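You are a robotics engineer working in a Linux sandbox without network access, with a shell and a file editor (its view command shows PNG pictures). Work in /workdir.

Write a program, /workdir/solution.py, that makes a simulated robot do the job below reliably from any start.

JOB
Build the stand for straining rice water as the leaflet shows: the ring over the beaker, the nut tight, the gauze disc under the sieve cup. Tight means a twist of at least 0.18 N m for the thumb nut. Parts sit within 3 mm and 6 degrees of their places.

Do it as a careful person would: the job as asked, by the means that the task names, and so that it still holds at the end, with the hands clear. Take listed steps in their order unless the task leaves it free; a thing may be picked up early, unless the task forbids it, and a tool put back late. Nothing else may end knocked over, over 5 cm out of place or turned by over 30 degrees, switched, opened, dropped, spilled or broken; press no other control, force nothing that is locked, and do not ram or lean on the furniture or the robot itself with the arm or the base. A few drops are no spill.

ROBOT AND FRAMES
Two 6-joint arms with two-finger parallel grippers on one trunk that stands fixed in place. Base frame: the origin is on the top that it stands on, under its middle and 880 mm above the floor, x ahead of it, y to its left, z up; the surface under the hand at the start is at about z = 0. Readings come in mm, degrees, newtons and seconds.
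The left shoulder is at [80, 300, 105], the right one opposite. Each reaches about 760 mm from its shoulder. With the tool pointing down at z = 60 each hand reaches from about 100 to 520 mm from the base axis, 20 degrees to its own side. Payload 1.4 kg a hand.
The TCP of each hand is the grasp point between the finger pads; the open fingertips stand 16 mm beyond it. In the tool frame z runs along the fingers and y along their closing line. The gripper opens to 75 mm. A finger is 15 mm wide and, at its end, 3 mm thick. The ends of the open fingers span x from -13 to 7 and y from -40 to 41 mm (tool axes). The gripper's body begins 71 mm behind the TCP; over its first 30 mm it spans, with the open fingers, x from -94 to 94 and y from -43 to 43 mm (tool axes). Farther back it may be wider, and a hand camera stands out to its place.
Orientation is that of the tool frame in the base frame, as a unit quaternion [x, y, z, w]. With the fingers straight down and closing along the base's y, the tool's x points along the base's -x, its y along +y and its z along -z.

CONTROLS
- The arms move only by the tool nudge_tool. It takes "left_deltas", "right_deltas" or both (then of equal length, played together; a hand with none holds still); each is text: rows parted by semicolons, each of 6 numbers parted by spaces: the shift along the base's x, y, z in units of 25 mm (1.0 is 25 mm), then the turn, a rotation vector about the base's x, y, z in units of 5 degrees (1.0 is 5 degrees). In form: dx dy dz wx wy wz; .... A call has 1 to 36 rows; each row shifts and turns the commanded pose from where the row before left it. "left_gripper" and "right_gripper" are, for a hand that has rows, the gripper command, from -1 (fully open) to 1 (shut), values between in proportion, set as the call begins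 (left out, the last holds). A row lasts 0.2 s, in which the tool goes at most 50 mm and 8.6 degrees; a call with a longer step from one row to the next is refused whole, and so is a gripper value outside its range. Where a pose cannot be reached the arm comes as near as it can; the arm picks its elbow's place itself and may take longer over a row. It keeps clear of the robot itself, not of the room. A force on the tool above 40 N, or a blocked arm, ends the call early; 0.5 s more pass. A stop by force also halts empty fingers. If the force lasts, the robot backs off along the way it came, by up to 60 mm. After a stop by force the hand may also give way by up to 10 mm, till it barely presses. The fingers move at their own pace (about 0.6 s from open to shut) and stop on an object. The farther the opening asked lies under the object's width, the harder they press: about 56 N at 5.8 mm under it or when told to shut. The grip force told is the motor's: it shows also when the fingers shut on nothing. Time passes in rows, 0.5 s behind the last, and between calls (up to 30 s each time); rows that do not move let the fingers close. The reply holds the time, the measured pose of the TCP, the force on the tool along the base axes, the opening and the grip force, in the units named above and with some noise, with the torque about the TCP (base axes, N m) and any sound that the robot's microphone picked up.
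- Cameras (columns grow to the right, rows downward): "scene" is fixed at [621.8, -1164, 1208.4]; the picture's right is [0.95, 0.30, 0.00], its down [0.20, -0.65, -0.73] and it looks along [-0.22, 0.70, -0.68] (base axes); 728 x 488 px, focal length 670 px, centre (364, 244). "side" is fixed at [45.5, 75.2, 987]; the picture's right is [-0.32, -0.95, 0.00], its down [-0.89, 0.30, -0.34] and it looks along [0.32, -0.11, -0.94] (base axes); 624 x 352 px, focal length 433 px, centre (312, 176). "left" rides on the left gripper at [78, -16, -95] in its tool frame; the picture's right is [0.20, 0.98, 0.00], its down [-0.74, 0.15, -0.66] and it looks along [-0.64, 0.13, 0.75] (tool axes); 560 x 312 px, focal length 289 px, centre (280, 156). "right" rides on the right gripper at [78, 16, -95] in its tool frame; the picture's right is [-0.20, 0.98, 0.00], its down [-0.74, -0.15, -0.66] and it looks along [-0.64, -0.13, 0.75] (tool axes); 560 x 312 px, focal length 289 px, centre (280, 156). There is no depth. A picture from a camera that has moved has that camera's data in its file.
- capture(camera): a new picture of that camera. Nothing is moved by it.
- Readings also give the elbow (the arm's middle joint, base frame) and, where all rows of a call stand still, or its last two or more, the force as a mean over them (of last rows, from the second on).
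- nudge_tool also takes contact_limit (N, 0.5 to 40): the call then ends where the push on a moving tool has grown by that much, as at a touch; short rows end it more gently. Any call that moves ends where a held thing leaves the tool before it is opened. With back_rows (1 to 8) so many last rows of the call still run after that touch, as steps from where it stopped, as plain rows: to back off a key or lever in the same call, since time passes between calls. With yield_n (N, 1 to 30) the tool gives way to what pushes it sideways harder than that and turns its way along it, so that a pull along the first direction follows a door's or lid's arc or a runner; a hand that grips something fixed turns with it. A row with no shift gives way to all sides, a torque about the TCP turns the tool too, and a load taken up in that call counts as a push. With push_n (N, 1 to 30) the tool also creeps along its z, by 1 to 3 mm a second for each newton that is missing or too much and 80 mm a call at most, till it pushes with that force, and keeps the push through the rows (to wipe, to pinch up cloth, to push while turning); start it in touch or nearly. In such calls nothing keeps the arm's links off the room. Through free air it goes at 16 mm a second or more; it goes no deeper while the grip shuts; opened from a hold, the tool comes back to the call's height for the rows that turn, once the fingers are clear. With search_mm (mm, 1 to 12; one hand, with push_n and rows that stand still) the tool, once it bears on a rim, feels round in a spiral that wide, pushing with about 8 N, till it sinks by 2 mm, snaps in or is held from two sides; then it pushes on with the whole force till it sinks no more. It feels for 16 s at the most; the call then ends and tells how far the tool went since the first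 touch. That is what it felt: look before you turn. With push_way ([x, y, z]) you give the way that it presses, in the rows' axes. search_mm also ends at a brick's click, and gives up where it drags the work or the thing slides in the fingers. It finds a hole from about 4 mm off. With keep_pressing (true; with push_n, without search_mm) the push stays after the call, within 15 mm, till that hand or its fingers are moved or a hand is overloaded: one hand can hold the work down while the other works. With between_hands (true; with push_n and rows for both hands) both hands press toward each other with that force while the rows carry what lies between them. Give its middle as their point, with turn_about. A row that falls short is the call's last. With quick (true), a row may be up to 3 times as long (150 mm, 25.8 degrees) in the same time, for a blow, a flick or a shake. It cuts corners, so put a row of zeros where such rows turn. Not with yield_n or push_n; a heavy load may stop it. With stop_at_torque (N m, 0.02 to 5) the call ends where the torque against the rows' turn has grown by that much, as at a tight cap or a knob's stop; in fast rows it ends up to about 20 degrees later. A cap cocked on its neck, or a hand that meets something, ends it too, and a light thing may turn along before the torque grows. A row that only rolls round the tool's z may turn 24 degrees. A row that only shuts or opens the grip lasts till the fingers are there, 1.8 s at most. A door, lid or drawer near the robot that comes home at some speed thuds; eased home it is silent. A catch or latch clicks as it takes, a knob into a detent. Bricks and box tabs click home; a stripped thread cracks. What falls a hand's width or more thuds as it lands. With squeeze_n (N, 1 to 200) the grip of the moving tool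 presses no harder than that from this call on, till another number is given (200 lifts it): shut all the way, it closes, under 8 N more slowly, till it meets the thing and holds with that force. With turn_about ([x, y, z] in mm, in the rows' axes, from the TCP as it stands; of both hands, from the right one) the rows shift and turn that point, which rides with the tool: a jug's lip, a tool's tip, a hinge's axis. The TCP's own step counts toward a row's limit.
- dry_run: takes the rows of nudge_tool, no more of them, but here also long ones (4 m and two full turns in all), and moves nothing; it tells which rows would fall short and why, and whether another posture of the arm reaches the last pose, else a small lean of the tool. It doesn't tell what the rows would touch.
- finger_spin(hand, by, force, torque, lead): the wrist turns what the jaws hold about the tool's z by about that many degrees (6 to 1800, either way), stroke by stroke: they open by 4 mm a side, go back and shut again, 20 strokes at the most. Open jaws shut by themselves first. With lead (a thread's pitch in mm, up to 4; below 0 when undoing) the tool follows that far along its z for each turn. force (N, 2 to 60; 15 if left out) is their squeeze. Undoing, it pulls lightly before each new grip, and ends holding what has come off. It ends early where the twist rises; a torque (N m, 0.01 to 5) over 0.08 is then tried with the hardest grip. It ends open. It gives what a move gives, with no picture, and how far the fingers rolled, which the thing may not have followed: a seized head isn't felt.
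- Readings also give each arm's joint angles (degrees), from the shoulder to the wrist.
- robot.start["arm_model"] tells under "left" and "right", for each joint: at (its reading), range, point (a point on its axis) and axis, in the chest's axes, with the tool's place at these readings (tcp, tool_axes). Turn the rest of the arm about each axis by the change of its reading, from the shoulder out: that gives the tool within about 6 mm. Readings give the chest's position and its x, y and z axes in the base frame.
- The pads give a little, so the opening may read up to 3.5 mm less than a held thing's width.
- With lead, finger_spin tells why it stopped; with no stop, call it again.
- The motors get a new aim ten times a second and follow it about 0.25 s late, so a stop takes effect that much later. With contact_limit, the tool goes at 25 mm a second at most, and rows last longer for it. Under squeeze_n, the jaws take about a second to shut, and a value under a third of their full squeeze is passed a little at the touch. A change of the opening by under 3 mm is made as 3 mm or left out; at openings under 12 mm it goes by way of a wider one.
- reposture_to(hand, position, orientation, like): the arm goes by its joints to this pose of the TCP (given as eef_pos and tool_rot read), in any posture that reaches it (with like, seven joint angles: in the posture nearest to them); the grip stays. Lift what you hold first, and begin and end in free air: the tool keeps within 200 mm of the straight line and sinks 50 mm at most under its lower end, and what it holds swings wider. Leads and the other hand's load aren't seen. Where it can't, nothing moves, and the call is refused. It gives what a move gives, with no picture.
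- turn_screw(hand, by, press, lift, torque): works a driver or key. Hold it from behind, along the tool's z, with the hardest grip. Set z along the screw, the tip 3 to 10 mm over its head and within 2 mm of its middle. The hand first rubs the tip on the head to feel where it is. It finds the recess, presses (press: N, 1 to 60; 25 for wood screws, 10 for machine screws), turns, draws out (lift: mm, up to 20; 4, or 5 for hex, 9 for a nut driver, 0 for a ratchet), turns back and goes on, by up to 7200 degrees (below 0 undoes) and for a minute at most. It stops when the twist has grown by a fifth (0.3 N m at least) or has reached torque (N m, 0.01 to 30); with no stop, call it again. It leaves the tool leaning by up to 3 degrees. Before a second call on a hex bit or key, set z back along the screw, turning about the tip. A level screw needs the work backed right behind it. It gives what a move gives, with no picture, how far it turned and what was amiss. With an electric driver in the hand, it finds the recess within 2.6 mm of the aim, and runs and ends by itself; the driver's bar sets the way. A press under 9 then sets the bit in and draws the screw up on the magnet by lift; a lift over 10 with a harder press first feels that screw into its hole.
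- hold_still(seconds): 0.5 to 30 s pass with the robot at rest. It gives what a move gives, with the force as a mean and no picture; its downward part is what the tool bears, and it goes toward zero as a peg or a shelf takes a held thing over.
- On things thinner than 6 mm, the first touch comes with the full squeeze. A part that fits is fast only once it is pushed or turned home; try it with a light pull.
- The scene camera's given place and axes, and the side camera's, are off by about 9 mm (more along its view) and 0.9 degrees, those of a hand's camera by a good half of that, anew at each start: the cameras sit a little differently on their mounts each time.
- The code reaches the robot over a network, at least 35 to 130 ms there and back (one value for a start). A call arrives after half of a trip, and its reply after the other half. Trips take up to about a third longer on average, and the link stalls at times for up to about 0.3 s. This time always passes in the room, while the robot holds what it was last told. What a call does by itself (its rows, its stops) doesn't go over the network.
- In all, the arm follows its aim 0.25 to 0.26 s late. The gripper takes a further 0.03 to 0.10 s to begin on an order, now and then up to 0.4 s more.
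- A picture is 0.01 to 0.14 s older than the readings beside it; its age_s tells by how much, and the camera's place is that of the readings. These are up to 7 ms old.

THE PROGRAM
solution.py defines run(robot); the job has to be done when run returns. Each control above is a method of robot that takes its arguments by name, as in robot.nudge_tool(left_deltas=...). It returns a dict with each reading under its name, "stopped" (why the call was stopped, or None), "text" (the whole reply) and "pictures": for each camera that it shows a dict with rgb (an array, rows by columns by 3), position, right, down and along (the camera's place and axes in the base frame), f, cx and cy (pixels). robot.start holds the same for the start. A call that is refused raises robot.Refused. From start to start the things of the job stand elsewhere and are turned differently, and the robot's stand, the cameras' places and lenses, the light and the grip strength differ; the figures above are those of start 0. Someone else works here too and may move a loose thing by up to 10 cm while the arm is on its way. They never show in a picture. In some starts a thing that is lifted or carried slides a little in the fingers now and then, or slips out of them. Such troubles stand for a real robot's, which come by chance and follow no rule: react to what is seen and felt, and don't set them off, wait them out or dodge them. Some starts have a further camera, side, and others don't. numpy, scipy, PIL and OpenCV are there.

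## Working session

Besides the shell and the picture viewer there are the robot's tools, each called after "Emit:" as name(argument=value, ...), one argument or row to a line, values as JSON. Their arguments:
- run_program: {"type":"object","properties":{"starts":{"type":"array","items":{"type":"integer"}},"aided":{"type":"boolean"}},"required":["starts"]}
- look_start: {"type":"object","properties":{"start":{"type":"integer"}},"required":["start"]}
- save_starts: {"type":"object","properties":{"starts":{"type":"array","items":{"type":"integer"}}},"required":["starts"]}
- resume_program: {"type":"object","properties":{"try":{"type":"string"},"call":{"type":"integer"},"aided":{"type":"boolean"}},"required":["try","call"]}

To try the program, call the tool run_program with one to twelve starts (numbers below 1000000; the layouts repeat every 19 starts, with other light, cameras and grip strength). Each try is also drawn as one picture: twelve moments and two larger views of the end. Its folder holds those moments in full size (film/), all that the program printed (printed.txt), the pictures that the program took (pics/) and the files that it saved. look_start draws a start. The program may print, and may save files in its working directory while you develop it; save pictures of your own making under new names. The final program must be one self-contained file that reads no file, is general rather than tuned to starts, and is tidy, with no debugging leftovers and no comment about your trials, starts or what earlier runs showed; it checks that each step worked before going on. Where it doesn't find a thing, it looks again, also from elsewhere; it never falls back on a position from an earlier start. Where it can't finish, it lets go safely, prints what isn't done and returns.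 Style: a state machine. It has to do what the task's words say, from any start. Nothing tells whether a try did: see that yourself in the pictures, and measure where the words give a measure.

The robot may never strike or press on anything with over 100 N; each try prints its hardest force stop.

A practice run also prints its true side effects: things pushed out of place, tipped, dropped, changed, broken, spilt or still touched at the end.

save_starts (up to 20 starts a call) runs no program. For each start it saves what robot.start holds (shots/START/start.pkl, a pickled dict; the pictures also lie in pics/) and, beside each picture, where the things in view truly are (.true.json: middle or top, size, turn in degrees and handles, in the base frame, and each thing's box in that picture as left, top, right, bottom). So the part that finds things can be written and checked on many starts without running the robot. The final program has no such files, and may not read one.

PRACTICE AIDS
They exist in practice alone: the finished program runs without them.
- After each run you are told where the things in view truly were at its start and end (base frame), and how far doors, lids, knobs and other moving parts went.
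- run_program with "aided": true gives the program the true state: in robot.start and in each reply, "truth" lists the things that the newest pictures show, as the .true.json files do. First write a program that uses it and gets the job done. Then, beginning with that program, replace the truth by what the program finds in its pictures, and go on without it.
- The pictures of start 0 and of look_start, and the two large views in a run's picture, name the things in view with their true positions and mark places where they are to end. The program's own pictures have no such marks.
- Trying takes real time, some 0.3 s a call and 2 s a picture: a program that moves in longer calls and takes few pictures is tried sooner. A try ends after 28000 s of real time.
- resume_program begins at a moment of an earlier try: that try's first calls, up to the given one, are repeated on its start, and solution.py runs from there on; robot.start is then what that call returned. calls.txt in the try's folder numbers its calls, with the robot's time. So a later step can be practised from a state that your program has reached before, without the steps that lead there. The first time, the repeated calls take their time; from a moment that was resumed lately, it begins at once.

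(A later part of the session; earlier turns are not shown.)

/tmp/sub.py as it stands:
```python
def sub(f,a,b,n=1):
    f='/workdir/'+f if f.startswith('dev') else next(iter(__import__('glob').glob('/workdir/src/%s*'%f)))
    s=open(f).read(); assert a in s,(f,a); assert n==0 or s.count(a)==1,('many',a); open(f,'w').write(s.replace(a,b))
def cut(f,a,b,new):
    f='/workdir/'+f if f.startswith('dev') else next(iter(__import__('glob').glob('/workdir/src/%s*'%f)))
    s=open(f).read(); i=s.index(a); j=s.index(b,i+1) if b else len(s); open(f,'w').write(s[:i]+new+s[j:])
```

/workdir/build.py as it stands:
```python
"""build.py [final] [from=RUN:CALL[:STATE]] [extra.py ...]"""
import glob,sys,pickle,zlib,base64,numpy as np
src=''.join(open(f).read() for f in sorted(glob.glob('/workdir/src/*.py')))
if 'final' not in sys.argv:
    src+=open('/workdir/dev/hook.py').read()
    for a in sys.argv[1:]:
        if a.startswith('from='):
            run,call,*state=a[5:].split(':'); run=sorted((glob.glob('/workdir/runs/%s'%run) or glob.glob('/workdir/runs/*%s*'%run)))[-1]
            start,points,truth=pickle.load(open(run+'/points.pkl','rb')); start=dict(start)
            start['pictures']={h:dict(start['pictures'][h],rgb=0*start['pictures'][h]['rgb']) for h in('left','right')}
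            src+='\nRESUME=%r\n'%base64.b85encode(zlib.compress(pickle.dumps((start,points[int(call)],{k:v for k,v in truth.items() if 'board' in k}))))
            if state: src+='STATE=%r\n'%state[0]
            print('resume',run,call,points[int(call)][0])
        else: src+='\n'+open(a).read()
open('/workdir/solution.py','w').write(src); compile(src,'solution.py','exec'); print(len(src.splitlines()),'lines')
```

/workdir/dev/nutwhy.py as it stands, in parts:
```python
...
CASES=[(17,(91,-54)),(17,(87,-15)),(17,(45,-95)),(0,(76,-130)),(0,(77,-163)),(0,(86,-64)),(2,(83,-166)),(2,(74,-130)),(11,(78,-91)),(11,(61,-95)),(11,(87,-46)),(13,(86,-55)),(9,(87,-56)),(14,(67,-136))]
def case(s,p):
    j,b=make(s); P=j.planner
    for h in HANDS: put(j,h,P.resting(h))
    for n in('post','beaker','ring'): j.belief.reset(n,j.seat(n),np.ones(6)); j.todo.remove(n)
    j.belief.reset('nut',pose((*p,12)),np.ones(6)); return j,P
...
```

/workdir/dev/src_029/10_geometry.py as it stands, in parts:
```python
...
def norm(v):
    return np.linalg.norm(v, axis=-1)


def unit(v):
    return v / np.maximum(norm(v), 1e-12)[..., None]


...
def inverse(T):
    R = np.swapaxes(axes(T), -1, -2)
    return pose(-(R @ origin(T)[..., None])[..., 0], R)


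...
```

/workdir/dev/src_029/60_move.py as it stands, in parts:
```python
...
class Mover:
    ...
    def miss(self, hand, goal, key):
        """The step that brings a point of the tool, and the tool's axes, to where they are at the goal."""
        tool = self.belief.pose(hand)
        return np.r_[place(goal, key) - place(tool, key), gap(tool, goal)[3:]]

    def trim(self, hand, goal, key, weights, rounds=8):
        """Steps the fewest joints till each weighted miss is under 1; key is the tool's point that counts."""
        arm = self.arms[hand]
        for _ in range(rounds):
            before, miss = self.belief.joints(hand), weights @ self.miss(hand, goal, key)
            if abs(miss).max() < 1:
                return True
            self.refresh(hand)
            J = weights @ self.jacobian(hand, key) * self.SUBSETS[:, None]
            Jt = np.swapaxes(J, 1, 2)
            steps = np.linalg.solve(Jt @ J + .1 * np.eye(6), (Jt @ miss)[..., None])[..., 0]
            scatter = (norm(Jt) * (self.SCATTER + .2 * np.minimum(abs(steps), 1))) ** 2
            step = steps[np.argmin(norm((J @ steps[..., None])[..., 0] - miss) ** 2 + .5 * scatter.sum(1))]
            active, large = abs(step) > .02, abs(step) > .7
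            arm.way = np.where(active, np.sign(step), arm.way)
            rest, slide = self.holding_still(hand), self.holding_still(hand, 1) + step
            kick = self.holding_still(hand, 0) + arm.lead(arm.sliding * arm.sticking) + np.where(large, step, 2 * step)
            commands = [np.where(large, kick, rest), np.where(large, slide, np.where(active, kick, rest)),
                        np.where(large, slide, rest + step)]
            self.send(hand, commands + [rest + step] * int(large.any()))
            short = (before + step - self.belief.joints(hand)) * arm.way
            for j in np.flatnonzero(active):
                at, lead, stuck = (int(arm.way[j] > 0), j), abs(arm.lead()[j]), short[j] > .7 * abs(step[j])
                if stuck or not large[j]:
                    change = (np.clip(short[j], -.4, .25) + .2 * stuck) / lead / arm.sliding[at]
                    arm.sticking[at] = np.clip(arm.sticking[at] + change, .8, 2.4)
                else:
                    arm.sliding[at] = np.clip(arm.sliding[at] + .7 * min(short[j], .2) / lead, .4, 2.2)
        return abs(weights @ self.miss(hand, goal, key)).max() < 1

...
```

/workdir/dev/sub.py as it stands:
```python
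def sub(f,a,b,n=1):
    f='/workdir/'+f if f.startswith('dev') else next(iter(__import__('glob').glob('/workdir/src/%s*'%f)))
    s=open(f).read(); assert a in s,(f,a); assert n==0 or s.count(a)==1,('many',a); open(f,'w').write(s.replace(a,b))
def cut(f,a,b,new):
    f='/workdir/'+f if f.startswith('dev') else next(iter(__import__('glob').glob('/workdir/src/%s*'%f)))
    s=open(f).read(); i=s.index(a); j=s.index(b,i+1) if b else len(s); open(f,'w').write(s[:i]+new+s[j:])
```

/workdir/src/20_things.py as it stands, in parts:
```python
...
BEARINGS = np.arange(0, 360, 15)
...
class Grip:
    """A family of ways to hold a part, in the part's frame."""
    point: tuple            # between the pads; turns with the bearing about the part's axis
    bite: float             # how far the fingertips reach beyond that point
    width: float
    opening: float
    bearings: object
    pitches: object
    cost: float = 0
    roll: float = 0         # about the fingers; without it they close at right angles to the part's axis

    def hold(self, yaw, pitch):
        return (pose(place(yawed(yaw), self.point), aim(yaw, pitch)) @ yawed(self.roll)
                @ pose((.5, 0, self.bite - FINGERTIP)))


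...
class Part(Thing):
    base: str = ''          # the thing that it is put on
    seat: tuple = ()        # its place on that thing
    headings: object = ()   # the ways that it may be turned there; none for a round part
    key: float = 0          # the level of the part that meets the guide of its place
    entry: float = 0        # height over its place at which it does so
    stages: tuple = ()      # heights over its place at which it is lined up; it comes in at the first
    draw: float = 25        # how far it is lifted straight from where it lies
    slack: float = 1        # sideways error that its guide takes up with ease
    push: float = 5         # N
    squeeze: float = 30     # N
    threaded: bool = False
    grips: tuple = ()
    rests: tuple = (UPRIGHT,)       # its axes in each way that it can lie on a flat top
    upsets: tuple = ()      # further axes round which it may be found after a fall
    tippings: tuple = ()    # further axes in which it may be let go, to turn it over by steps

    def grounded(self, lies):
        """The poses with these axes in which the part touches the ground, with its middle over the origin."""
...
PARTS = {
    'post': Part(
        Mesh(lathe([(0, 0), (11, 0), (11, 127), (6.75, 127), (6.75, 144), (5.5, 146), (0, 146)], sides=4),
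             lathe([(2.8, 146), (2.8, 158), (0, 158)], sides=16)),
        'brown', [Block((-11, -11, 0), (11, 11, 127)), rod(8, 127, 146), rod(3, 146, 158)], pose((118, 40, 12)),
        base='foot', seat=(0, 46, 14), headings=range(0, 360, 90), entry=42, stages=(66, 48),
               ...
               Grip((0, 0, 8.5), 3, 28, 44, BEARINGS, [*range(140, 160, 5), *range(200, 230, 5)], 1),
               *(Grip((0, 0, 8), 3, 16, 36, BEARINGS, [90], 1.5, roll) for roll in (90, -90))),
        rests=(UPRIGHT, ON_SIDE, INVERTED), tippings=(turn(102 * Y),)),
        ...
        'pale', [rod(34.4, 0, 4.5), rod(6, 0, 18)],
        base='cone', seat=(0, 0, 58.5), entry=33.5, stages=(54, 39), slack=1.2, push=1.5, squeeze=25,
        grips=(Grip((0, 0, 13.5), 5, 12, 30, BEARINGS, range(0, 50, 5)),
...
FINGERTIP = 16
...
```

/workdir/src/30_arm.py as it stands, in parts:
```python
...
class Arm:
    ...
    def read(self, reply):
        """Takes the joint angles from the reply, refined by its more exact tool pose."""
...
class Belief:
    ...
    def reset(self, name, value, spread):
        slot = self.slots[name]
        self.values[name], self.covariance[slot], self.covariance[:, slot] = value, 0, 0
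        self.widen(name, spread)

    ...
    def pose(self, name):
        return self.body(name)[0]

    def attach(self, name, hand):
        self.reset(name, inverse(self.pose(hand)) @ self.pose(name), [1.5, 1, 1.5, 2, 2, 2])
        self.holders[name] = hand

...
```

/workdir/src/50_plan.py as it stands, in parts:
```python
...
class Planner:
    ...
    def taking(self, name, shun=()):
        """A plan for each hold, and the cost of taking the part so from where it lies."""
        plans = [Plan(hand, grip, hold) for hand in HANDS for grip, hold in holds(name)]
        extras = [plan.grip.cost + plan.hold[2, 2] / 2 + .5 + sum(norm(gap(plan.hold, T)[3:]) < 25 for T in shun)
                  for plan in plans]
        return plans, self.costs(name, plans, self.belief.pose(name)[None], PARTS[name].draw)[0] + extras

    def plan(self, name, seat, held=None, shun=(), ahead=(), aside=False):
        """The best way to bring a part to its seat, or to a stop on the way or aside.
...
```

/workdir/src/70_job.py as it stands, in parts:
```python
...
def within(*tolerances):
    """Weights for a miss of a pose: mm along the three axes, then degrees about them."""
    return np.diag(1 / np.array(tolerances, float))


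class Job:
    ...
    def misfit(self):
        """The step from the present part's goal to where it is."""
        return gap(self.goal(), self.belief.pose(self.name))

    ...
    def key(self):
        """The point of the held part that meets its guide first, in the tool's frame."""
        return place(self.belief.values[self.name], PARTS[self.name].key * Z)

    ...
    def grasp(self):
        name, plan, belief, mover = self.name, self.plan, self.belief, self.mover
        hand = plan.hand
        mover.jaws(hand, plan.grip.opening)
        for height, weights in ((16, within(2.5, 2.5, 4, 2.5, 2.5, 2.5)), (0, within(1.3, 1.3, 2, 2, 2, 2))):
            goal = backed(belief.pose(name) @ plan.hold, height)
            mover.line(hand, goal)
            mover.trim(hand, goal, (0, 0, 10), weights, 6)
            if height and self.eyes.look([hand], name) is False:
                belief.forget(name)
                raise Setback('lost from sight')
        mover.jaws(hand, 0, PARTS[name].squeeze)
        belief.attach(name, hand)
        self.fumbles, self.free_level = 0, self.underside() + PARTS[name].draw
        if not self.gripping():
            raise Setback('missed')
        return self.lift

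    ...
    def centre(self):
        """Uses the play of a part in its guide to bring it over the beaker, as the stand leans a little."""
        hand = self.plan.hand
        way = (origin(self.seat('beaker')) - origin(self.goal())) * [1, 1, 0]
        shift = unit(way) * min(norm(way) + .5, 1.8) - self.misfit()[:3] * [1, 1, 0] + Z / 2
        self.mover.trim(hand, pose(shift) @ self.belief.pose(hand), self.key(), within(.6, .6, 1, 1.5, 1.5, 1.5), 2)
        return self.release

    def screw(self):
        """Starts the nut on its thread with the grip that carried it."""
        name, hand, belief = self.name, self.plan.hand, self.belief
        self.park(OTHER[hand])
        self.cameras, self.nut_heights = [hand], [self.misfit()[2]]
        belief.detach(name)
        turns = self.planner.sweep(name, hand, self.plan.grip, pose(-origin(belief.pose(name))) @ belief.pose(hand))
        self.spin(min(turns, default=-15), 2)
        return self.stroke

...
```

```bash
cd /workdir && cat dev/hook.py | head -130; for s in 57 41; do awk '/== insert .*(cone|cup|lid)/,/== advance/' runs/031_start$s/log.txt | sed 's/  */ /g; s/\[ /[/g; s/ \]/]/g; s/\. / /g; s/\.\]/]/g' | sed 's/|.*//; s/slip \[[^]]*\]//' | cut -c1-130; done
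```

```text
# ======================= development hook (not part of the final program)
import pickle, time, traceback, copy
np.set_printoptions(precision=1, suppress=True, linewidth=220)
LOG = open('log.txt', 'w')
TRUTH, SNAPS, JOB, RATES = {}, [], [], []
TNAME = {'post': 'square post', 'cone': 'filter cone', 'lid': 'sieve lid', 'nut': 'thumb nut', 'disc': 'gauze disc', 'ring': 'ring arm', 'cup': 'sieve cup', 'beaker': 'measuring beaker', 'foot': 'stand foot'}
class Recorder:
    def __init__(self, robot):
        self.robot, self.start, self.Refused, self.calls, self.shots = robot, robot.start, robot.Refused, [], 0
        self.calls.append(('start', {}, robot.start)); self.truth(robot.start)
    def truth(self, r):
        t = r.get('truth')
        if t:
            for x in (t['things'] if isinstance(t, dict) else t): TRUTH[x['name']] = dict(x, call=len(self.calls))
    def __getattr__(self, name):
        def call(**kw):
            try: r = getattr(self.robot, name)(**kw)
            except self.Refused as e:
                self.calls.append((name, kw, str(e))); say('REFUSED', name, str(e)[:200]); raise
            slim = dict(r); slim['pictures'] = {k: {a: b for a, b in v.items() if a != 'rgb'} for k, v in (r.get('pictures') or {}).items()}
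            self.shots += len(slim['pictures']); self.truth(r)
            self.calls.append((name, kw, slim))
            if r.get('stopped'): say('STOPPED', r['stopped'])
            for line in r.get('text', '').splitlines():
                if 'sound' in line or 'heard' in line: say('SOUND', line)
            return r
        return call
def say(*a):
    print('%3d' % (len(JOB[0].robot.calls) - 1), *a, file=LOG); LOG.flush()
def wrap_method(cls, name, after, before=None):
    if not hasattr(cls, name): return
    old = getattr(cls, name)
    def new(self, *a, **k):
        if before: before(self, *a, **k)
        n = len(JOB[0].robot.calls); out = old(self, *a, **k); after(self, out, len(JOB[0].robot.calls) - n, *a, **k); return out
    new.__name__ = name; setattr(cls, name, new)
def p6(T): return np.r_[origin(T), rotvec(axes(T))]
POINTS = {}
def checkpoint(j):
    skip = ('robot', 'arms', 'belief', 'eyes', 'planner', 'mover', 'views', 'chain', 'plan', 'random')
    d = {k: {a: b for a, b in vars(o).items() if a not in skip} for k, o in dict(job=j, belief=j.belief, eyes=j.eyes, **j.arms).items()}
    d['belief']['covariance'] = d['belief']['covariance'].astype(np.float32)
    if j.plan: d['plan'] = dict(vars(j.plan), grip=next((n, i) for n in PARTS for i, g in enumerate(PARTS[n].grips) if g is j.plan.grip))
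    return pickle.dumps(d)
def resume(j, data):
    d = pickle.loads(data); d['belief']['covariance'] = d['belief']['covariance'].astype(float)
    for k, o in dict(job=j, belief=j.belief, eyes=j.eyes, **j.arms).items(): vars(o).update(d[k])
    if 'plan' in d: n, i = d['plan']['grip']; j.plan = Plan(**dict(d['plan'], grip=PARTS[n].grips[i]))
    for h in HANDS: j.eyes.views[h] = View(j.robot.start['pictures'][h])
def state_hook(name):
    old = getattr(Job, name)
    def new(self):
        POINTS[len(self.robot.calls) - 1] = (name, checkpoint(self))
        say('==', name, [self.name], 't=%s' % next((c[2]['t'] for c in self.robot.calls[::-1] if isinstance(c[2], dict) and 't' in c[2]), 0)); return old(self)
    new.__name__ = name; setattr(Job, name, new)
for _n in 'centre survey choose seek approach grasp lift carry align insert release check recover screw stroke tighten finish set_down review give_up advance withdraw abandon report'.split():
    if hasattr(Job, _n): state_hook(_n)
def versus(name):
    t, b = TRUTH.get(TNAME.get(name)), TRUTH.get('strainer parts board'); j = JOB[0]
    if not t or not b or name not in j.belief or t['call'] < len(j.robot.calls) - 3: return ''
    T = j.belief.pose(name); c = np.array(t['centre']) - np.array(b['centre']) * [1, 1, 0]
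    return 'TRUE %s t%s y%s err %s t%.0f' % (c, t['tilt'], t['yaw'], place(T, THINGS[name].mesh.centre) - c, tilt(T))
def snap(self, hands, focus=None, *a, **k):
    j = JOB[0]; b = self.belief
    SNAPS.append(dict(call=len(j.robot.calls), shot=j.robot.shots, hands=list(hands), focus=focus, args=(a, k), saved=b.save(), holders=dict(b.holders), seen_at=dict(b.seen_at),
                      arms={h: {k: copy.copy(v) for k, v in vars(a).items() if k != 'chain'} for h, a in self.arms.items()},
                      eyes={k: copy.copy(v) for k, v in vars(self).items() if k not in ('robot', 'arms', 'belief', 'views')}))
def after_look(self, out, n, hands, focus=None, *a, **k):
    j = JOB[0]; s = ''; SNAPS[-1]['after'] = self.belief.save(); SNAPS[-1]['truth'] = copy.deepcopy(TRUTH)
    if focus and focus in self.belief:
        if focus in self.belief.holders and j.plan and j.todo and focus == j.name:
            s = 'misfit %s slip %s' % (j.misfit(), gap(inverse(j.plan.hold), self.belief.values[focus]))
        else: s = 'at %s' % p6(self.belief.pose(focus))
    say('look', ''.join(h[0] for h in hands), focus, out, s, versus(focus), '|', ' '.join(RATES)); RATES.clear()
wrap_method(Eyes, 'look', after_look, snap)
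def after_fit(self, out, n, hands, names, *a, **k): RATES.append('%s=%.2f' % (names[0][:4] if len(names) == 1 else 'fix', out))
wrap_method(Eyes, 'fit', after_fit)
def after_rate(self, out, n, hands, name, *a, **k): RATES[-1] += '(%.1f)' % out
wrap_method(Eyes, 'rate', after_rate)
def after_search(self, out, n, hands, name, *a, **k):
    say('search', name, out, p6(self.belief.pose(name)) if name in self.belief else '', versus(name), '|', ' '.join(RATES[-6:])); RATES.clear()
wrap_method(Eyes, 'search', after_search)
def after_trim(self, out, n, hand, goal, key, tol, *a, **k):
    T = self.belief.pose(hand); say('trim', out, n, np.r_[place(T, key) - place(goal, key), gap(goal, T)[3:]])
wrap_method(Mover, 'trim', after_trim)
def after_line(self, out, n, hand, goal, *a, **k): say('line', hand[0], 'off', gap(goal, self.belief.pose(hand)), 'F', self.arms[hand].wrench[:3], 'w', self.arms[hand].width)
wrap_method(Mover, 'line', after_line)
def after_swing(self, out, n, hand, centre, angle, *a, **k):
    arm = self.arms[hand]
    with np.printoptions(precision=2): say('swing %.0f to %.1f' % (angle, bearing(self.belief.pose(hand))), 'tcp', place(self.belief.pose(hand), (0, 0, 11)) - centre, 'F', arm.wrench[:3].round(1), 'T', arm.wrench[3:], 'lag', arm.command - arm.reading, 'w', arm.width)
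wrap_method(Mover, 'swing', after_swing)
def after_push(self, out, n, hand, *a, **k):
    j = JOB[0]; say('dip/press', a[1:], j.misfit() if j.name in self.belief else '')
wrap_method(Mover, 'dip', after_push); wrap_method(Mover, 'press', after_push)
def after_jaws(self, out, n, hand, *a, **k): say('jaws', hand[0], a, self.arms[hand].width)
wrap_method(Mover, 'jaws', after_jaws)
def after_plan(self, p, n, name, seat, *a, **k):
    g = seat @ yawed(p.spin) if p.stop is None else p.stop
    say('plan', p.hand, 'pitch %.0f bearing %.0f > %.0f' % (tilt(p.hold @ pose(R=np.diag([-1, 1, -1.]))), bearing(self.belief.pose(name) @ p.hold), bearing(g @ p.hold)), '' if p.stop is None else 'STOP %s' % p6(p.stop))
wrap_method(Planner, 'plan', after_plan)
def after_route(self, out, n, hand, goal, *a, **k): say('route', hand[0], len(out), 'to', origin(self.tools(hand, goal)).round(), goal.round())
wrap_method(Planner, 'route', after_route)
def run(robot):
    rec = Recorder(robot); t0 = time.process_time(); state = None
    if 'RESUME' in globals():
        import base64, zlib
        rec.start, (state, data), TRUTH0 = pickle.loads(zlib.decompress(base64.b85decode(RESUME))); rec.calls[0] = ('start', {}, rec.start); TRUTH.update(TRUTH0)
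    job = Job(rec); JOB[:] = [job]
    try:
        if state: resume(job, data); job.mover.read(robot.start) if 't' in robot.start else None
        if 'setup' in globals(): setup(job)
        job.run(getattr(job, globals().get('STATE', state)) if state else job.survey)
    except Exception:
        print(traceback.format_exc()[-1200:])
    finally:
        print('calls', len(rec.calls), 'pictures', rec.shots, 'cpu %.0f' % (time.process_time() - t0))
        pickle.dump((rec.calls, SNAPS), open('calls.pkl', 'wb')); pickle.dump((rec.start, POINTS, TRUTH), open('points.pkl', 'wb')); LOG.close()

_adv = Job.advance
def advance(self):
    say('DONE', self.name, self.faults(self.name), versus(self.name)); return _adv(self)
Job.advance = advance
504 == insert ['cone'] t=909.7
508 dip/press (np.float64(9.768872419081475), 3) [-1.2 -0.4 1.2 1.4 0.9 -1]
510 dip/press (3,) [1 1.1 0.4 1.3 0.8 -0.8]
512 look rl cone True misfit [-0.2 0.1 0.8 0.9 0.4 -1]  TRUE [21 -31 153] t2 y-105.0 err [0.2 1.5 -0.4] t2 
512 == centre ['cone'] t=916.4
515 trim False 3 [-0.1 -0.8 -0.3 0 -0.1 0.2]
515 == release ['cone'] t=920.0
516 jaws l (26,) 25.7
517 line l off [0.9 -0.8 0.5 -0.7 -0.5 0.3] F [0.4 -0.1 -2] w 25.7
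519 jaws l (75,) 74.8
519 == check ['cone'] t=925.1
521 look rl cone True at [20.2 -29.6 106.6 0.5 0.3 -16.2] TRUE [21 -30 152] t1 y-105.0 err [-0.7 -0 0.6] t1 
521 DONE cone [0.6 0.6 0.4 0] TRUE [21 -30 152] t1 y-105.0 err [-0.7 -0 0.6] t1
521 == advance ['cone'] t=925.1
636 == insert ['cup'] t=1141.9
638 dip/press (np.float64(7.836564574480349), 4) [1.1 0.4 6 -1.3 1.4 -0.2]
639 line r off [-0.8 -0.7 1.2 0.4 -0.2 -0.1] F [3.4 2.6 2.8] w 3.5
641 dip/press (4,) [-1.5 -0.7 -0.3 0.5 -0.3 -0.1]
643 look lr cup True misfit [-0.3 0 0.6 0.4 -0.2 -0.2]  TRUE [18 -54 202] t2 y-90.0 err [0.5 0.5 0.5] t2 
643 == centre ['cup'] t=1148.4
645 trim True 2 [0.4 -0.5 0.4 0.4 -0 -0.8]
645 == release ['cup'] t=1151.4
646 jaws r (26,) 26.5
647 line r off [2.2 1.5 -2 -0.1 0.1 0.1] F [-1.9 -1.4 -2.6] w 26.5
649 jaws r (75,) 74.5
649 == check ['cup'] t=1156.7
651 look lr cup True at [19.8 -30.9 186.2 0.6 0.7 -90.6] TRUE [19 -54 203] t1 y-91.0 err [0.6 0.7 -0.1] t1 
651 DONE cup [0.6 0.2 0.3 0.6] TRUE [19 -54 203] t1 y-91.0 err [0.6 0.7 -0.1] t1
651 == advance ['cup'] t=1156.7
686 == insert ['lid'] t=1217.8
688 dip/press (np.float64(8.567944087126364), 4) [-0.1 -0.6 2 1.5 1.2 -1]
690 dip/press (4,) [-0.6 -1 0.3 1.5 1.3 -1.1]
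692 look rl lid True misfit [-0.1 0.2 0.5 0.7 0.6 -0.4]  TRUE [20 -33 228] t1 y123.0 err [0.3 0.6 0.7] t1 
692 == centre ['lid'] t=1222.6
695 trim False 3 [-0.7 -1.8 -0.6 0.2 -0.1 0.1]
695 == release ['lid'] t=1226.5
696 jaws l (40,) 39.4
697 line l off [0.9 -0.2 -0.1 -0.4 -0.1 -0.1] F [-2.9 2.4 -3.5] w 39.4
699 jaws l (75,) 74.5
699 == check ['lid'] t=1231.6
701 look rl lid True at [20.4 -32.3 213.4 0.4 -0.5 43.5] TRUE [20 -33 229] t1 y123.0 err [0.3 0.6 -0.1] t1 
701 DONE lid [0.5 0.4 0.2 0] TRUE [20 -33 229] t1 y123.0 err [0.3 0.6 -0.1] t1
701 == advance ['lid'] t=1231.6
441 == insert ['cone'] t=785.7
443 dip/press (np.float64(9.535339923229145), 3) [-0.3 0.4 2.4 1.2 0.9 0]
445 dip/press (3,) [-0.3 0.2 0.3 1.2 1 0]
447 look rl cone True misfit [0 0.5 0.6 1 0.3 0.2]  TRUE [20 -30 153] t2 y-107.0 err [0.4 0.2 -0.4] t2 
447 == centre ['cone'] t=790.5
450 trim True 3 [0.4 0.1 0.2 0.1 -0.3 0.6]
450 == release ['cone'] t=794.3
451 jaws l (26,) 25.6
452 line l off [1.4 -1.3 3.7 -1 -0.4 0.9] F [0.4 0.2 -1.8] w 25.6
454 jaws l (75,) 74.9
454 == check ['cone'] t=799.6
456 look rl cone True at [20.9 -29 106.4 0.5 0.2 -15] TRUE [21 -29 152] t1 y-107.0 err [0.1 -0.4 0.4] t1 
456 DONE cone [0.6 0.2 0.6 0] TRUE [21 -29 152] t1 y-107.0 err [0.1 -0.4 0.4] t1
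456 == advance ['cone'] t=799.6
591 == insert ['cup'] t=1105.2
594 dip/press (np.float64(7.588842587927417), 4) [0.9 1.4 4.8 -1.2 1.2 0]
595 line r off [0.1 0.5 0.5 -0 -0.1 -0.1] F [2.3 3.2 2.8] w 3.2
597 dip/press (4,) [-0.4 0.1 -1 0.1 -0.2 -0.1]
598 look r cup True misfit [0.7 0.1 -0.2 -0.1 0 -0.3]  TRUE [17 -53 203] t1 y-90.0 err [1.1 -0.1 -0.6] t1 
598 == centre ['cup'] t=1112.3
601 trim False 3 [-0.5 -0.8 0.2 0.1 -0.1 0.1]
601 == release ['cup'] t=1115.8
602 jaws r (26,) 26.3
603 line r off [1 0.4 1.3 0.5 -0.1 -0.1] F [-2.2 -2.5 -3.5] w 26.3
605 jaws r (75,) 74.9
605 == check ['cup'] t=1120.9
606 look r cup True at [18.7 -30.4 185.5 0.8 0.4 -90.3] TRUE [17 -53 203] t1 y-90.0 err [1.5 0.2 -0.8] t1 
606 DONE cup [1 0.7 0.5 0.3] TRUE [17 -53 203] t1 y-90.0 err [1.5 0.2 -0.8] t1
606 == advance ['cup'] t=1120.9
635 == insert ['lid'] t=1173.4
637 dip/press (np.float64(8.685828790336444), 4) [0.7 -1.3 0.8 1.3 1.3 -0]
639 dip/press (4,) [0.4 -1.8 0.6 1.3 1.2 -0.1]
641 look rl lid True misfit [0 -0.8 0.4 0.1 0.4 -0]  TRUE [19 -33 228] t1 y-158.0 err [0.8 0.4 0.4] t1 
641 == centre ['lid'] t=1178.6
643 trim True 2 [-0.5 -0.3 -0.2 0.4 -0 0.4]
643 == release ['lid'] t=1181.3
644 jaws l (40,) 39.6
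645 line l off [-0.4 -1.6 0.5 -0.5 0 -0.6] F [-3.5 2.6 -2.4] w 39.6
647 jaws l (75,) 74.9
647 == check ['lid'] t=1186.7
649 look rl lid True at [19.8 -30.1 213.1 0.4 -0.4 30.5] TRUE [18 -31 229] t1 y-158.0 err [1.7 0.7 -0.4] t1 
649 DONE lid [1.1 0.3 0.3 0] TRUE [18 -31 229] t1 y-158.0 err [1.7 0.7 -0.4] t1
649 == advance ['lid'] t=1186.7
```

```bash
cd /workdir && cp -r src dev/src_031 && cat > /tmp/e.py <<'E'
exec(open('/workdir/dev/sub.py').read())
sub('20','''    roll: float = 0         # about the fingers; without it they close at right angles to the part's axis
''','''    roll: float = 0         # about the fingers; without it they close at right angles to the part's axis
    aside: float = 0        # how far the open hand stands off the middle, so that one finger sweeps the part in
''')
sub('20','''pose((.5, 0, self.bite - FINGERTIP)))''','''pose((.5, self.aside, self.bite - FINGERTIP)))''')
sub('20','''               *(Grip((0, 0, 8), 3, 16, 36, BEARINGS, [90], 1.5, roll) for roll in (90, -90))),''',
'''               *(Grip((0, 0, 8), 3, 16, 36, BEARINGS, [90], 1.5, roll) for roll in (90, -90)),
               *(Grip((0, 0, 11), 4, 28, 36 + 2 * abs(aside), BEARINGS + 7, range(0, 50, 10), 3, 0, aside)
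                 for aside in (0, 15, -15))),''')
sub('70','''        belief.attach(name, hand)
''','''        belief.attach(name, hand, plan.grip.aside)
''')
sub('30','''    def attach(self, name, hand):
        self.reset(name, inverse(self.pose(hand)) @ self.pose(name), [1.5, 1, 1.5, 2, 2, 2])''','''    def attach(self, name, hand, swept):
        self.reset(name, pose(swept * Y) @ inverse(self.pose(hand)) @ self.pose(name), [1.5, 1, 1.5, 2, 2, 2])''')
sub('70','''        self.cameras, self.nut_heights = [hand], [self.misfit()[2]]
''','''        self.cameras, self.nut_heights = [hand], [self.misfit()[2]]
        self.plan.grip = PARTS[name].grips[0]
''')
sub('60','''            step = steps[np.argmin(norm((J @ steps[..., None])[..., 0] - miss) ** 2 + .5 * scatter.sum(1))]
''','''            caution = .5 if abs(miss[3:]).max() < 1.2 else .1       # a turn is worth a rougher step
            step = steps[np.argmin(norm((J @ steps[..., None])[..., 0] - miss) ** 2 + caution * scatter.sum(1))]
''')
sub('70','''        shift = unit(way) * min(norm(way) + .5, 1.8) - self.misfit()[:3] * [1, 1, 0] + Z / 2
        self.mover.trim(hand, pose(shift) @ self.belief.pose(hand), self.key(), within(.6, .6, 1, 1.5, 1.5, 1.5), 2)''',
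'''        shift = unit(way) * min(norm(way) + 1, PARTS[self.name].play) - self.misfit()[:3] * [1, 1, 0] + Z / 2
        self.mover.trim(hand, pose(shift) @ self.belief.pose(hand), self.key(), within(.6, .6, 1, 1.5, 1.5, 1.5), 3)''')
sub('20','''    push: float = 5         # N
''','''    play: float = 3.2       # how far it can be pushed sideways on its place, with the stand's give
    push: float = 5         # N
''')
sub('20','''stages=(54, 39), slack=1.2, push''','''stages=(54, 39), slack=1.2, play=1.6, push''')
E
python3 /tmp/e.py && python3 build.py && grep -n "attach(" -r dev/*.py src | grep -v src_ ; cat > /tmp/t.py <<'E'
exec(open('dev/nutwhy.py').read())
for s,p in CASES:
    j,P=case(s,p); t0=time.time(); pl,c=P.taking('nut'); o=[]
    for g in PARTS['nut'].grips:
        cc=[x for q,x in zip(pl,c) if q.grip is g]; o.append('%.1f'%min(cc))
    print(s,p,o,'%.1fs'%(time.time()-t0))
E
export OMP_NUM_THREADS=1 OPENBLAS_NUM_THREADS=1; python3 /tmp/t.py
```

```text
2503 lines
src/30_arm.py:234:    def attach(self, name, hand, swept):
src/70_job.py:264:        belief.attach(name, hand, plan.grip.aside)
17 (91, -54) ['inf', 'inf', 'inf', 'inf', 'inf', '5.5', 'inf', '3.6'] 1.7s
17 (87, -15) ['inf', 'inf', 'inf', 'inf', 'inf', 'inf', 'inf', 'inf'] 1.6s
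17 (45, -95) ['inf', 'inf', 'inf', 'inf', 'inf', 'inf', 'inf', 'inf'] 1.9s
0 (76, -130) ['inf', 'inf', 'inf', 'inf', 'inf', 'inf', '5.9', '4.3'] 1.7s
0 (77, -163) ['inf', 'inf', 'inf', 'inf', 'inf', 'inf', '4.3', 'inf'] 1.7s
0 (86, -64) ['inf', 'inf', 'inf', 'inf', 'inf', 'inf', 'inf', '3.9'] 1.6s
2 (83, -166) ['1.5', 'inf', 'inf', 'inf', 'inf', '4.3', '3.6', 'inf'] 1.6s
2 (74, -130) ['inf', 'inf', 'inf', 'inf', 'inf', 'inf', '5.9', '3.4'] 1.7s
11 (78, -91) ['inf', 'inf', 'inf', 'inf', 'inf', '4.2', '5.6', '4.1'] 1.6s
11 (61, -95) ['inf', 'inf', 'inf', 'inf', 'inf', 'inf', 'inf', 'inf'] 1.7s
11 (87, -46) ['inf', 'inf', 'inf', 'inf', 'inf', 'inf', 'inf', 'inf'] 1.6s
13 (86, -55) ['inf', 'inf', 'inf', 'inf', 'inf', 'inf', 'inf', '3.7'] 1.9s
9 (87, -56) ['inf', 'inf', 'inf', 'inf', 'inf', 'inf', '5.2', '4.0'] 1.9s
14 (67, -136) ['inf', 'inf', 'inf', 'inf', 'inf', 'inf', 'inf', '4.0'] 1.9s
```

```bash
cd /workdir && ./L 031_start51 26 100 200 | grep -v "route\|trim\|jaws" | sed 's/|.*fix=/| /' | cut -c1-190 | head -50
```

```text
 26 == lift ['post'] t=77.0
 27 line r off [0.3 -0.1 -2.3 -0.3 0.2 0.1] F [-3.6 -1.9 -2.2] w 20.8
 28 look r post True misfit [99.5 -8.5 25.3 -0.1 -6 -8] slip [-1.4 -0.7 -1.7 1.2 -6 3.4] TRUE [112 39 114] t8 y-93.0 err [-0.6 -0.9 15.8] t6 | 0.63 post=0.35(1.1) post=0.41(1.2) post=0.42(1.
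 28 == carry ['post'] t=79.5
 28 plan right pitch 24 bearing -5 > 0 
 30 STOPPED stopped in row 7 (right hand): the held thing left the tool; the commanded pose is now the measured one
 31 == recover ['post'] t=85.1
 33 line r off [3.9 5 -1.6 2.5 -2.6 0.4] F [2.3 1.2 -0.7] w 56.1
 35 == seek ['post'] t=90.6
 40 look l None None | 0.61
 45 look r None None | 0.54
 45 search post True [101.8 109 24.7 75.7 63.6 -105.5] TRUE [67 40 37] t82 y-28.0 err [0.2 -1 -0.3] t81 | post=0.52(1.6) post=0.36(1.1) post=0.25(0.7) post=0.31(0.9) post=0.45(1.4) post=0.51
 50 look l None None | 0.47
 55 look r None None | 0.58
 55 search post True [101.1 109.3 25.2 75.5 64.1 -105.2] TRUE [67 40 37] t82 y-28.0 err [0 -0.9 -0.1] t81 | post=0.53(1.6) post=0.41(1.2) post=0.31(0.9) post=0.34(1.0) post=0.47(1.4) post=0.
 55 == choose ['post'] t=164.0
 55 plan right pitch 50 bearing 62 > 135 STOP [-70 -110 12 0 0 -45]
 55 == approach ['post'] t=164.0
 58 look r post True at [101 109.3 25.1 75.3 64.1 -105.1] TRUE [67 40 37] t82 y-28.0 err [0 -1.1 -0.2] t81 | 0.64 post=0.49(1.5)
 60 look r post True at [101 109.4 25.1 75.3 64 -105.2] TRUE [67 40 37] t82 y-28.0 err [0 -0.8 0] t81 | 0.56 post=0.40(1.2) post=0.40(1.2)
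 60 search post True [101 109.5 25.3 75.4 64 -105.1] TRUE [67 40 37] t82 y-28.0 err [0 -0.8 0] t81 | post=0.14(0.3) post=0.10(0.2) post=0.18(0.5) post=0.11(0.3) post=0.32(1.0) post=0.22(0.7)
 60 == grasp ['post'] t=194.6
 64 line r off [-0.1 -0.7 -1.3 -0.1 0.4 -0.2] F [0.7 -0.2 1.1] w 44.0
 65 look r post True at [101 109.1 25.3 75.4 64 -105.3] TRUE [67 40 37] t82 y-28.0 err [-0.2 -1.2 0.2] t81 | 0.52 post=0.33(0.8) post=0.34(0.9)
 66 line r off [-1.1 -2.1 -1.1 -0.4 0.4 -0.5] F [0 -0.9 2.9] w 44.0
 69 == lift ['post'] t=207.1
 70 line r off [-0.7 -0.9 -2.2 -0.1 0.1 0] F [-0.2 0 -1.9] w 21.1
 71 look r post True misfit [170.4 218.5 50.7 84.3 27.4 -71.6] slip [-0.4 -0.2 0.4 -0.1 -0.1 0] TRUE [66 39 74] t81 y-28.0 err [0.1 -0.7 0.5] t81 | 0.63 post=0.36(1.1) post=0.35(1.1) post=0.
 71 == carry ['post'] t=209.5
 71 plan right pitch 50 bearing 61 > 135 STOP [-70 -110 12 0 0 -45]
 74 == set_down ['post'] t=226.8
 75 look r post False misfit [-2.4 0.8 25.1 0.5 1.1 -0.8] slip [0 0 0 0 0 0] TRUE [-70 -110 115] t2 y44.0 err [-0.8 0.1 1.1] t1 | 0.56 post=0.32(0.4) post=0.34(0.3) post=0.34(0.3) post=0.09(
 75 == recover ['post'] t=226.8
 75 == lift ['post'] t=226.8
 76 line r off [0.4 1.6 -1.1 0.6 0 0] F [-0.7 -0.4 -2.6] w 21.1
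 77 look r post False misfit [-1.7 3 39.1 1 1 -0.8] slip [0 0 0 0 0 0] TRUE [-70 -108 129] t2 y44.0 err [-0.3 -0.5 1.1] t1 | 0.58 post=0.32(0.4) post=0.33(0.3) post=0.33(0.3) post=0.09(0.1) 
 77 == recover ['post'] t=229.5
 77 == lift ['post'] t=229.5
 78 look r post False misfit [-1.7 3 39.2 1 1 -0.8] slip [0 0 0 0 0 0] TRUE [-70 -108 129] t2 y44.0 err [-0.3 -0.4 1.1] t1 | 0.57 post=0.32(0.4) post=0.33(0.3) post=0.33(0.3) post=0.09(0.1) 
 78 == recover ['post'] t=229.5
 78 == lift ['post'] t=229.5
 79 look r post False misfit [-1.7 3.1 39.2 1 1 -0.8] slip [0 0 0 0 0 0] TRUE [-70 -108 129] t2 y44.0 err [-0.3 -0.4 1.2] t1 | 0.57 post=0.32(0.4) post=0.34(0.3) post=0.33(0.3) post=0.09(0.1
 79 == carry ['post'] t=229.5
 79 plan right pitch 50 bearing 134 > 135 STOP [-70 -110 12 0 0 -45]
 81 == set_down ['post'] t=235.8
 82 look r post False misfit [-1.4 0.5 27 0.3 0.4 -0.2] slip [0 0 0 0 0 0] TRUE [-70 -110 117] t1 y45.0 err [-0.9 0.1 1] t0 | 0.56 post=0.33(0.3) post=0.33(0.3) post=0.34(0.3) post=0.10(0.1)
 83 line r off [-1 0.1 -2.2 0 0.2 0] F [-0.3 -0.2 1.1] w 21.1
 89 dip/press ((8.763197561147393), 1) [-0.3 -3.7 1.3 -3.2 0.2 0.8]
 89 == release ['post'] t=245.0
 92 line r off [1 1.7 1.1 0.7 -0.2 -0.3] F [-0.5 -0.6 -1.5] w 44.3
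```

```bash
cd /workdir && sed -n 1,250p src/45_eyes.py
```

```text
def foremost(found, count):
    """The poses with the best scores, from pairs of both."""
    found = sorted(found, key=lambda guess: -guess[0])
    return [T for score, T in found[:count] if score > max(.1, found[0][0] / 2)]


def against_surroundings(view, points):
    """Which points are seen against the leaflet or the other things round the board, many of which are white."""
    eye = origin(view.pose)
    behind = eye + (points - eye) * (eye[2] - 5) / np.maximum(eye[2] - points[:, 2:], 1e-3)
    inside = [solid.distance(place(inverse(T), behind)) < 0 for solid, T in SURROUNDINGS]
    return np.any(inside, 0) | (behind[:, 0] > LEAFLET)


class Eyes:
    """Takes pictures with the hand cameras and brings the belief into line with them."""

    def __init__(self, robot, arms, belief):
        self.robot, self.arms, self.belief = robot, arms, belief
        self.gains = {hand: np.ones(3) for hand in HANDS}
        self.views = {}
        self.loose = set(PARTS)

    def capture(self, hand):
        view = View(self.robot.capture(camera=hand)['pictures'][hand], self.gains[hand])
        self.belief.drift(hand)
        self.views[hand] = view
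        return view

    def view(self, camera):
        """A hand's newest picture, with the camera's place as it is now believed; or a picture that was kept."""
        if isinstance(camera, View):
            return camera
        view = self.views[camera]
        view.pose, view.sensitivity = self.belief.camera(camera)
        return view

    def keep(self, hand):
        """A hand's newest picture, for use after the hand has moved on."""
        view = copy.copy(self.view(hand))
        view.sensitivity, view.screens = 0, self.meshes()[hand]
        return view

    def bodies(self, *without, clear=False):
        return [body for name, bodies in self.meshes(clear).items() if name not in without for body in bodies]

    def meshes(self, clear=False):
        """All that hides other things, by name, with its pose; if asked, also what only veils them."""
        found = {name: [(thing.mesh, self.belief.pose(name))] for name, thing in THINGS.items()
                 if name in self.belief and (clear or thing.lines is None)}
        for hand, arm in self.arms.items():
            tool = self.belief.pose(hand)
            found[hand] = [(finger_mesh(round(arm.width)), tool), (PALM, tool)]
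        return found

    def measure(self, hands, names, spacing):
        """For each camera and body: outline points, and their sensitivity to the belief's variables."""
        meshes, bodies, traces = self.meshes(), self.bodies(), []
        for view in map(self.view, hands):
            for name in names:
                T, body = self.belief.body(name)
                thing = THINGS.get(name) or Thing(meshes[name][0][0], 'dark', [])
                if not view.may_show(thing.mesh, T):
                    continue
                eye = place(inverse(T), origin(view.pose))
                edges = [(*thing.mesh.outline(eye), thing.colour if thing.lines is None else 'clear')]
                if thing.lines is not None:
                    starts, ends = thing.lines[:, thing.facing(eye)]
                    edges.append((starts, ends, np.zeros(len(starts), bool), thing.colour))
                span = thing.mesh.radius * view.focal / norm(thing.mesh.centre - eye)
                for starts, ends, outer, colour in edges:
                    step = spacing * np.clip(span / 50, .5, 1.5) * (1.5 if colour == 'clear' else 1)
                    points, pixels, normals, outer = view.trace(place(T, starts), place(T, ends), outer, bodies, step)
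                    if len(points):
                        slopes = view.slopes(points, normals) @ (body - view.sensitivity)
                        traces.append((view, (pixels, normals, outer, colour), slopes))
        return traces

    def fit(self, hands, names, most=48):
        """Iterated Kalman update from the outlines of the named bodies; gives how well they match, from 0 to 1."""
        belief = self.belief
        spreads, directions = np.linalg.eigh(belief.covariance)
        root = directions * np.sqrt(np.maximum(spreads, 0))
        total, reach, rounds = np.zeros(belief.size), None, 2
        while rounds:
            traces = self.measure(hands, names, 4 if reach and reach < 10 else 7)
            if sum(len(slopes) for _, _, slopes in traces) < 8:
                return 0
            slopes = np.vstack([slopes for _, _, slopes in traces]) @ root
            reach = reach or int(np.clip(3.5 * np.percentile(norm(slopes), 90), 4, most))
            offsets, weights = map(np.vstack, zip(*[view.matches(*trace, reach) for view, trace, _ in traces]))
            strengths, basis = np.linalg.eigh(slopes.T @ slopes)
            basis = basis[:, strengths > min(.1, strengths[-1] / 2)]
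            scales = np.maximum(reach * np.array([.27, .18, .13, .09, .06]), .8)
            step, information = robust_fit(slopes @ basis, offsets, weights, -total @ basis,
                                           1 if reach <= 4 else min(reach ** 2 // 5 + 5, 300), scales)
            total += basis @ step
            belief.shift(root @ basis @ step)
            rounds -= reach <= 4
            reach = max(reach // 3, 4)
        shrink = root @ basis
        belief.covariance = belief.covariance - shrink @ (np.eye(len(step)) - np.linalg.inv(information)) @ shrink.T
        misses = offsets - (slopes @ basis @ step)[:, None]
        return (weights * np.exp(-.5 * misses ** 2)).max(1).mean()

    def agreement(self, hands, name, least=.2):
        """Share of the visible surface of a part that shows its colour; None where too little of it is in view."""
        part, T = PARTS[name], self.belief.pose(name)
        points = place(T, part.mesh.samples if part.lines is None else part.lines[0])
        others, shares = self.bodies(name, clear=True), []
        for view in map(self.view, hands):
            pixels, tint = view.pixels(points), view.tint(part.colour)
            visible = view.holds(pixels) & (view.depths(others, pixels) > view.local(points)[:, 2] - 1)
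            share = view.sample(tint, pixels[None])[0]
            if part.colour == 'pale' and name not in self.belief.holders and T[2, 3] < 100:
                visible &= ~against_surroundings(view, points)
            if part.lines is not None:
                visible &= part.facing(place(inverse(T), origin(view.pose)), 0)
                share -= view.sample(tint, view.pixels(points + np.outer([-5, 5], T[:3, 2])[:, None])).mean(0)
            shares += list(share[visible])
        return np.mean(shares) if len(shares) > least * len(points) / (1 if part.lines is None else 2) else None

    def set_balance(self, hand):
        """Takes out the camera's colour cast, by the colour of the board."""
        view, points = self.view(hand), grid(range(-140, 141, 10), range(-200, 201, 10), [BOARD_TOP])
        pixels = view.pixels(points)
        free = view.holds(pixels) & (view.depths(self.bodies(), pixels) > view.local(points)[:, 2] - 1)
        if free.sum() > 100:
            colours = view.sample(view.raw, pixels[None])[0][free] + 1
            self.gains[hand] = np.clip(BOARD_COLOUR / np.median(colours / colours[:, 1:2], 0), .8, 1.25)
            view.balance(self.gains[hand])

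    def find_fingers(self, hand):
        """Finds how a camera sits on its hand, from the open fingers in its first and in its newest picture."""
        belief, views = self.belief, [View(self.robot.start['pictures'][hand]), self.views[hand]]
        before, fits = belief.save(), []
        for shift, order in itertools.product(grid((-8, 0, 8), (-4, 0, 4), (-10, 0, 10)), (views[::-1], views)):
            belief.restore(before)
            belief.values[hand, 'mount'] = pose(shift) @ belief.values[hand, 'mount']
            match = -norm(shift) / 300
            for view in order:
                self.views[hand] = view
                match += self.fit([hand], [hand])
            fits.append((match, belief.save()))
        belief.restore(max(fits, key=lambda fit: fit[0])[1])

    def find_board(self, hand, reach):
        """Finds the board in a camera's newest picture, so far from where it is expected, first by its colours."""
        view, belief = self.views[hand], self.belief
        before, expected = belief.save(), origin(inverse(belief.values['base']))
        belief.reset('base', pose(), np.zeros(6))
        view.pose = belief.camera(hand)[0]
        shifts = np.arange(-reach, reach + 1, 12)
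        boards = grid(shifts, shifts, [0], range(-10, 11, 5))
        boards = yawed(boards[:, 3], boards[:, :3] + expected)
        patches = [('slate', .5, grid((-135, -70, 70, 135), (-195, -90, 90, 195), [BOARD_TOP])),
                   ('slate', -.5, grid((-175, 175), (-140, 0, 140), [0])),
                   ('crimson', 1, place(FIXTURES['foot'].home, FIXTURES['foot'].mesh.samples[:32])),
                   ('green', .5, place(PARTS['cone'].home, PARTS['cone'].mesh.samples[:16])),
                   ('brown', .3, place(PARTS['post'].home, PARTS['post'].mesh.samples[:16]))]
        scores, fits = 0, []
        for colour, weight, points in patches:
            pixels = view.pixels(place(boards, points))
            scores += weight * (view.sample(view.tint(colour), pixels) * view.holds(pixels)).mean(1)
        landmarks = [name for name, thing in THINGS.items() if thing.home is not None]
        for _ in range(6):
            board = boards[np.argmax(scores)]
            scores[norm(origin(boards) - origin(board)) < reach / 4] = -1
            belief.reset('base', inverse(board), [20, 20, 2, .1, .1, 3])
            with belief.supposing({name: PARTS[name].home for name in landmarks if name in PARTS}):
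                self.fit([hand], landmarks, 60)
                self.set_balance(hand)
                fits.append((self.fit([hand], landmarks), belief.camera(hand)[0], self.gains[hand]))
            belief.restore(before)
        match, camera, self.gains[hand] = max(fits, key=lambda fit: fit[0])
        view.balance(self.gains[hand])
        if match < .35:
            return False
        belief.observe(hand, camera)
        self.fit([hand], list(FIXTURES))
        return True

    def colour_maps(self, hands, name):
        """For each picture: where it shows a part's colour that no other thing explains, and the others' depths."""
        part, maps = PARTS[name], []
        unlike = [other for other, thing in THINGS.items() if thing.colour != part.colour]
        for view in map(self.view, hands):
            explained = np.float32(view.depth_map(self.bodies(name, *unlike)) < FAR)
            tint = view.tint(part.colour) * (1 - cv2.dilate(explained, np.ones((5, 5))))
            if part.lines is not None:
                tint = cv2.GaussianBlur(cv2.dilate(tint, np.ones((3, 3))), (0, 0), 1)
            maps.append((view, tint, view.depth_map(self.bodies(name, 'board'))))
        return maps

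    @staticmethod
    def likely_spots(maps, part, near):
        """The spots on the top, the board and the foot near which a part's colour shows."""
        spots = grid(np.arange(-300, 192, 4), np.arange(-280, 300, 4), [0])
        spots = spots if near is None else spots[norm(spots[:, :2] - near[:2]) < 130]
        spots[:, 2] = BOARD_TOP * over_board(spots)
        spots[FIXTURES['foot'].bulk[0].distance(place(inverse(FIXTURES['foot'].home), spots)) <= 0, 2] += 14
        spots = spots[FIXTURES['holder'].bulk[0].distance(spots - origin(FIXTURES['holder'].home)) > 3]
        likely, middle = np.zeros(len(spots), bool), part.mesh.centre[2]
        for (view, tint, _), level in itertools.product(maps, (min(middle, 20), 1.6 * middle)):
            pixels, haze = view.pixels(spots + level * Z), cv2.blur(tint, (int(part.mesh.radius),) * 2)
            telling = ~against_surroundings(view, spots + level * Z) | (part.colour != 'pale')
            likely |= view.holds(pixels, -15) & (view.sample(haze, pixels[None])[0] > .06) & telling
        return spots[likely]

    def relief(self, name):
        """Gives a function that tells how high the other things stand under points, leaving out what overhangs."""
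        bodies = self.bodies(name, *HANDS, clear=True)
        quads = np.vstack([place(T, mesh.corners)[mesh.quads] for mesh, T in bodies if T[2, 3] < 80])
        heights = np.zeros((400, 400), np.float32)
        for quad in quads[np.argsort(quads[..., 2].mean(1))]:
            cv2.fillConvexPoly(heights, np.int32(quad[:, 1::-1] / 2 + 200), quad[:, 2].mean())
        return lambda points: heights[tuple(np.moveaxis(np.int32(points[..., :2] / 2 + 200).clip(0, 399), -1, 0))]

    def standing_out(self, maps, part, T, spots):
        """How much more a part's colour shows on it than round it, for a pose that is shifted to each of the spots."""
        inner, ways = place(T, part.mesh.samples[:48] if part.lines is None else part.lines[0][::3]), unit(circle(1, 0))
        halo = ways * ((place(T, part.mesh.corners) @ ways.T).max(0) + 9)[:, None] + Z * inner[:, 2].mean()
        return self.coverage(maps, spots, inner) - .6 * self.coverage(maps, spots, halo)

    def guesses(self, hands, name, near):
        """For each way that a loose part can lie, the poses at which its colour is best matched."""
        part, maps, guesses = PARTS[name], self.colour_maps(hands, name), []
        spots = self.likely_spots(maps, part, near)
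        for lies in map(part.lies, part.rests) if len(spots) else ():
            found = []
            for T in lies:
                scores = self.standing_out(maps, part, T, spots)
                for _ in range(1 if len(lies) > 1 else 4):
                    best = np.argmax(scores)
                    found.append((scores[best], pose(spots[best]) @ T))
                    scores[norm(spots - spots[best]) < (25 if part.lines is None else 7)] = -1
            guesses += foremost(found, 4 if part.mesh.radius > 30 else 24)
        return guesses

    def tumbles(self, hands, name, near):
        """For each rest, the best matched poses in which a fallen part leans from it or lies on other things."""
        part, maps, guesses = PARTS[name], self.colour_maps(hands, name), []
        spots, ground = self.likely_spots(maps, part, near)[::3] * [1, 1, 0], self.relief(name)

        def best(T, spots):
            points = place(T, part.mesh.samples)
            spots = spots + (ground(spots[:, None] + points) - points[:, 2]).max(1)[:, None] * Z
            scores = self.standing_out(maps, part, T, spots)
```

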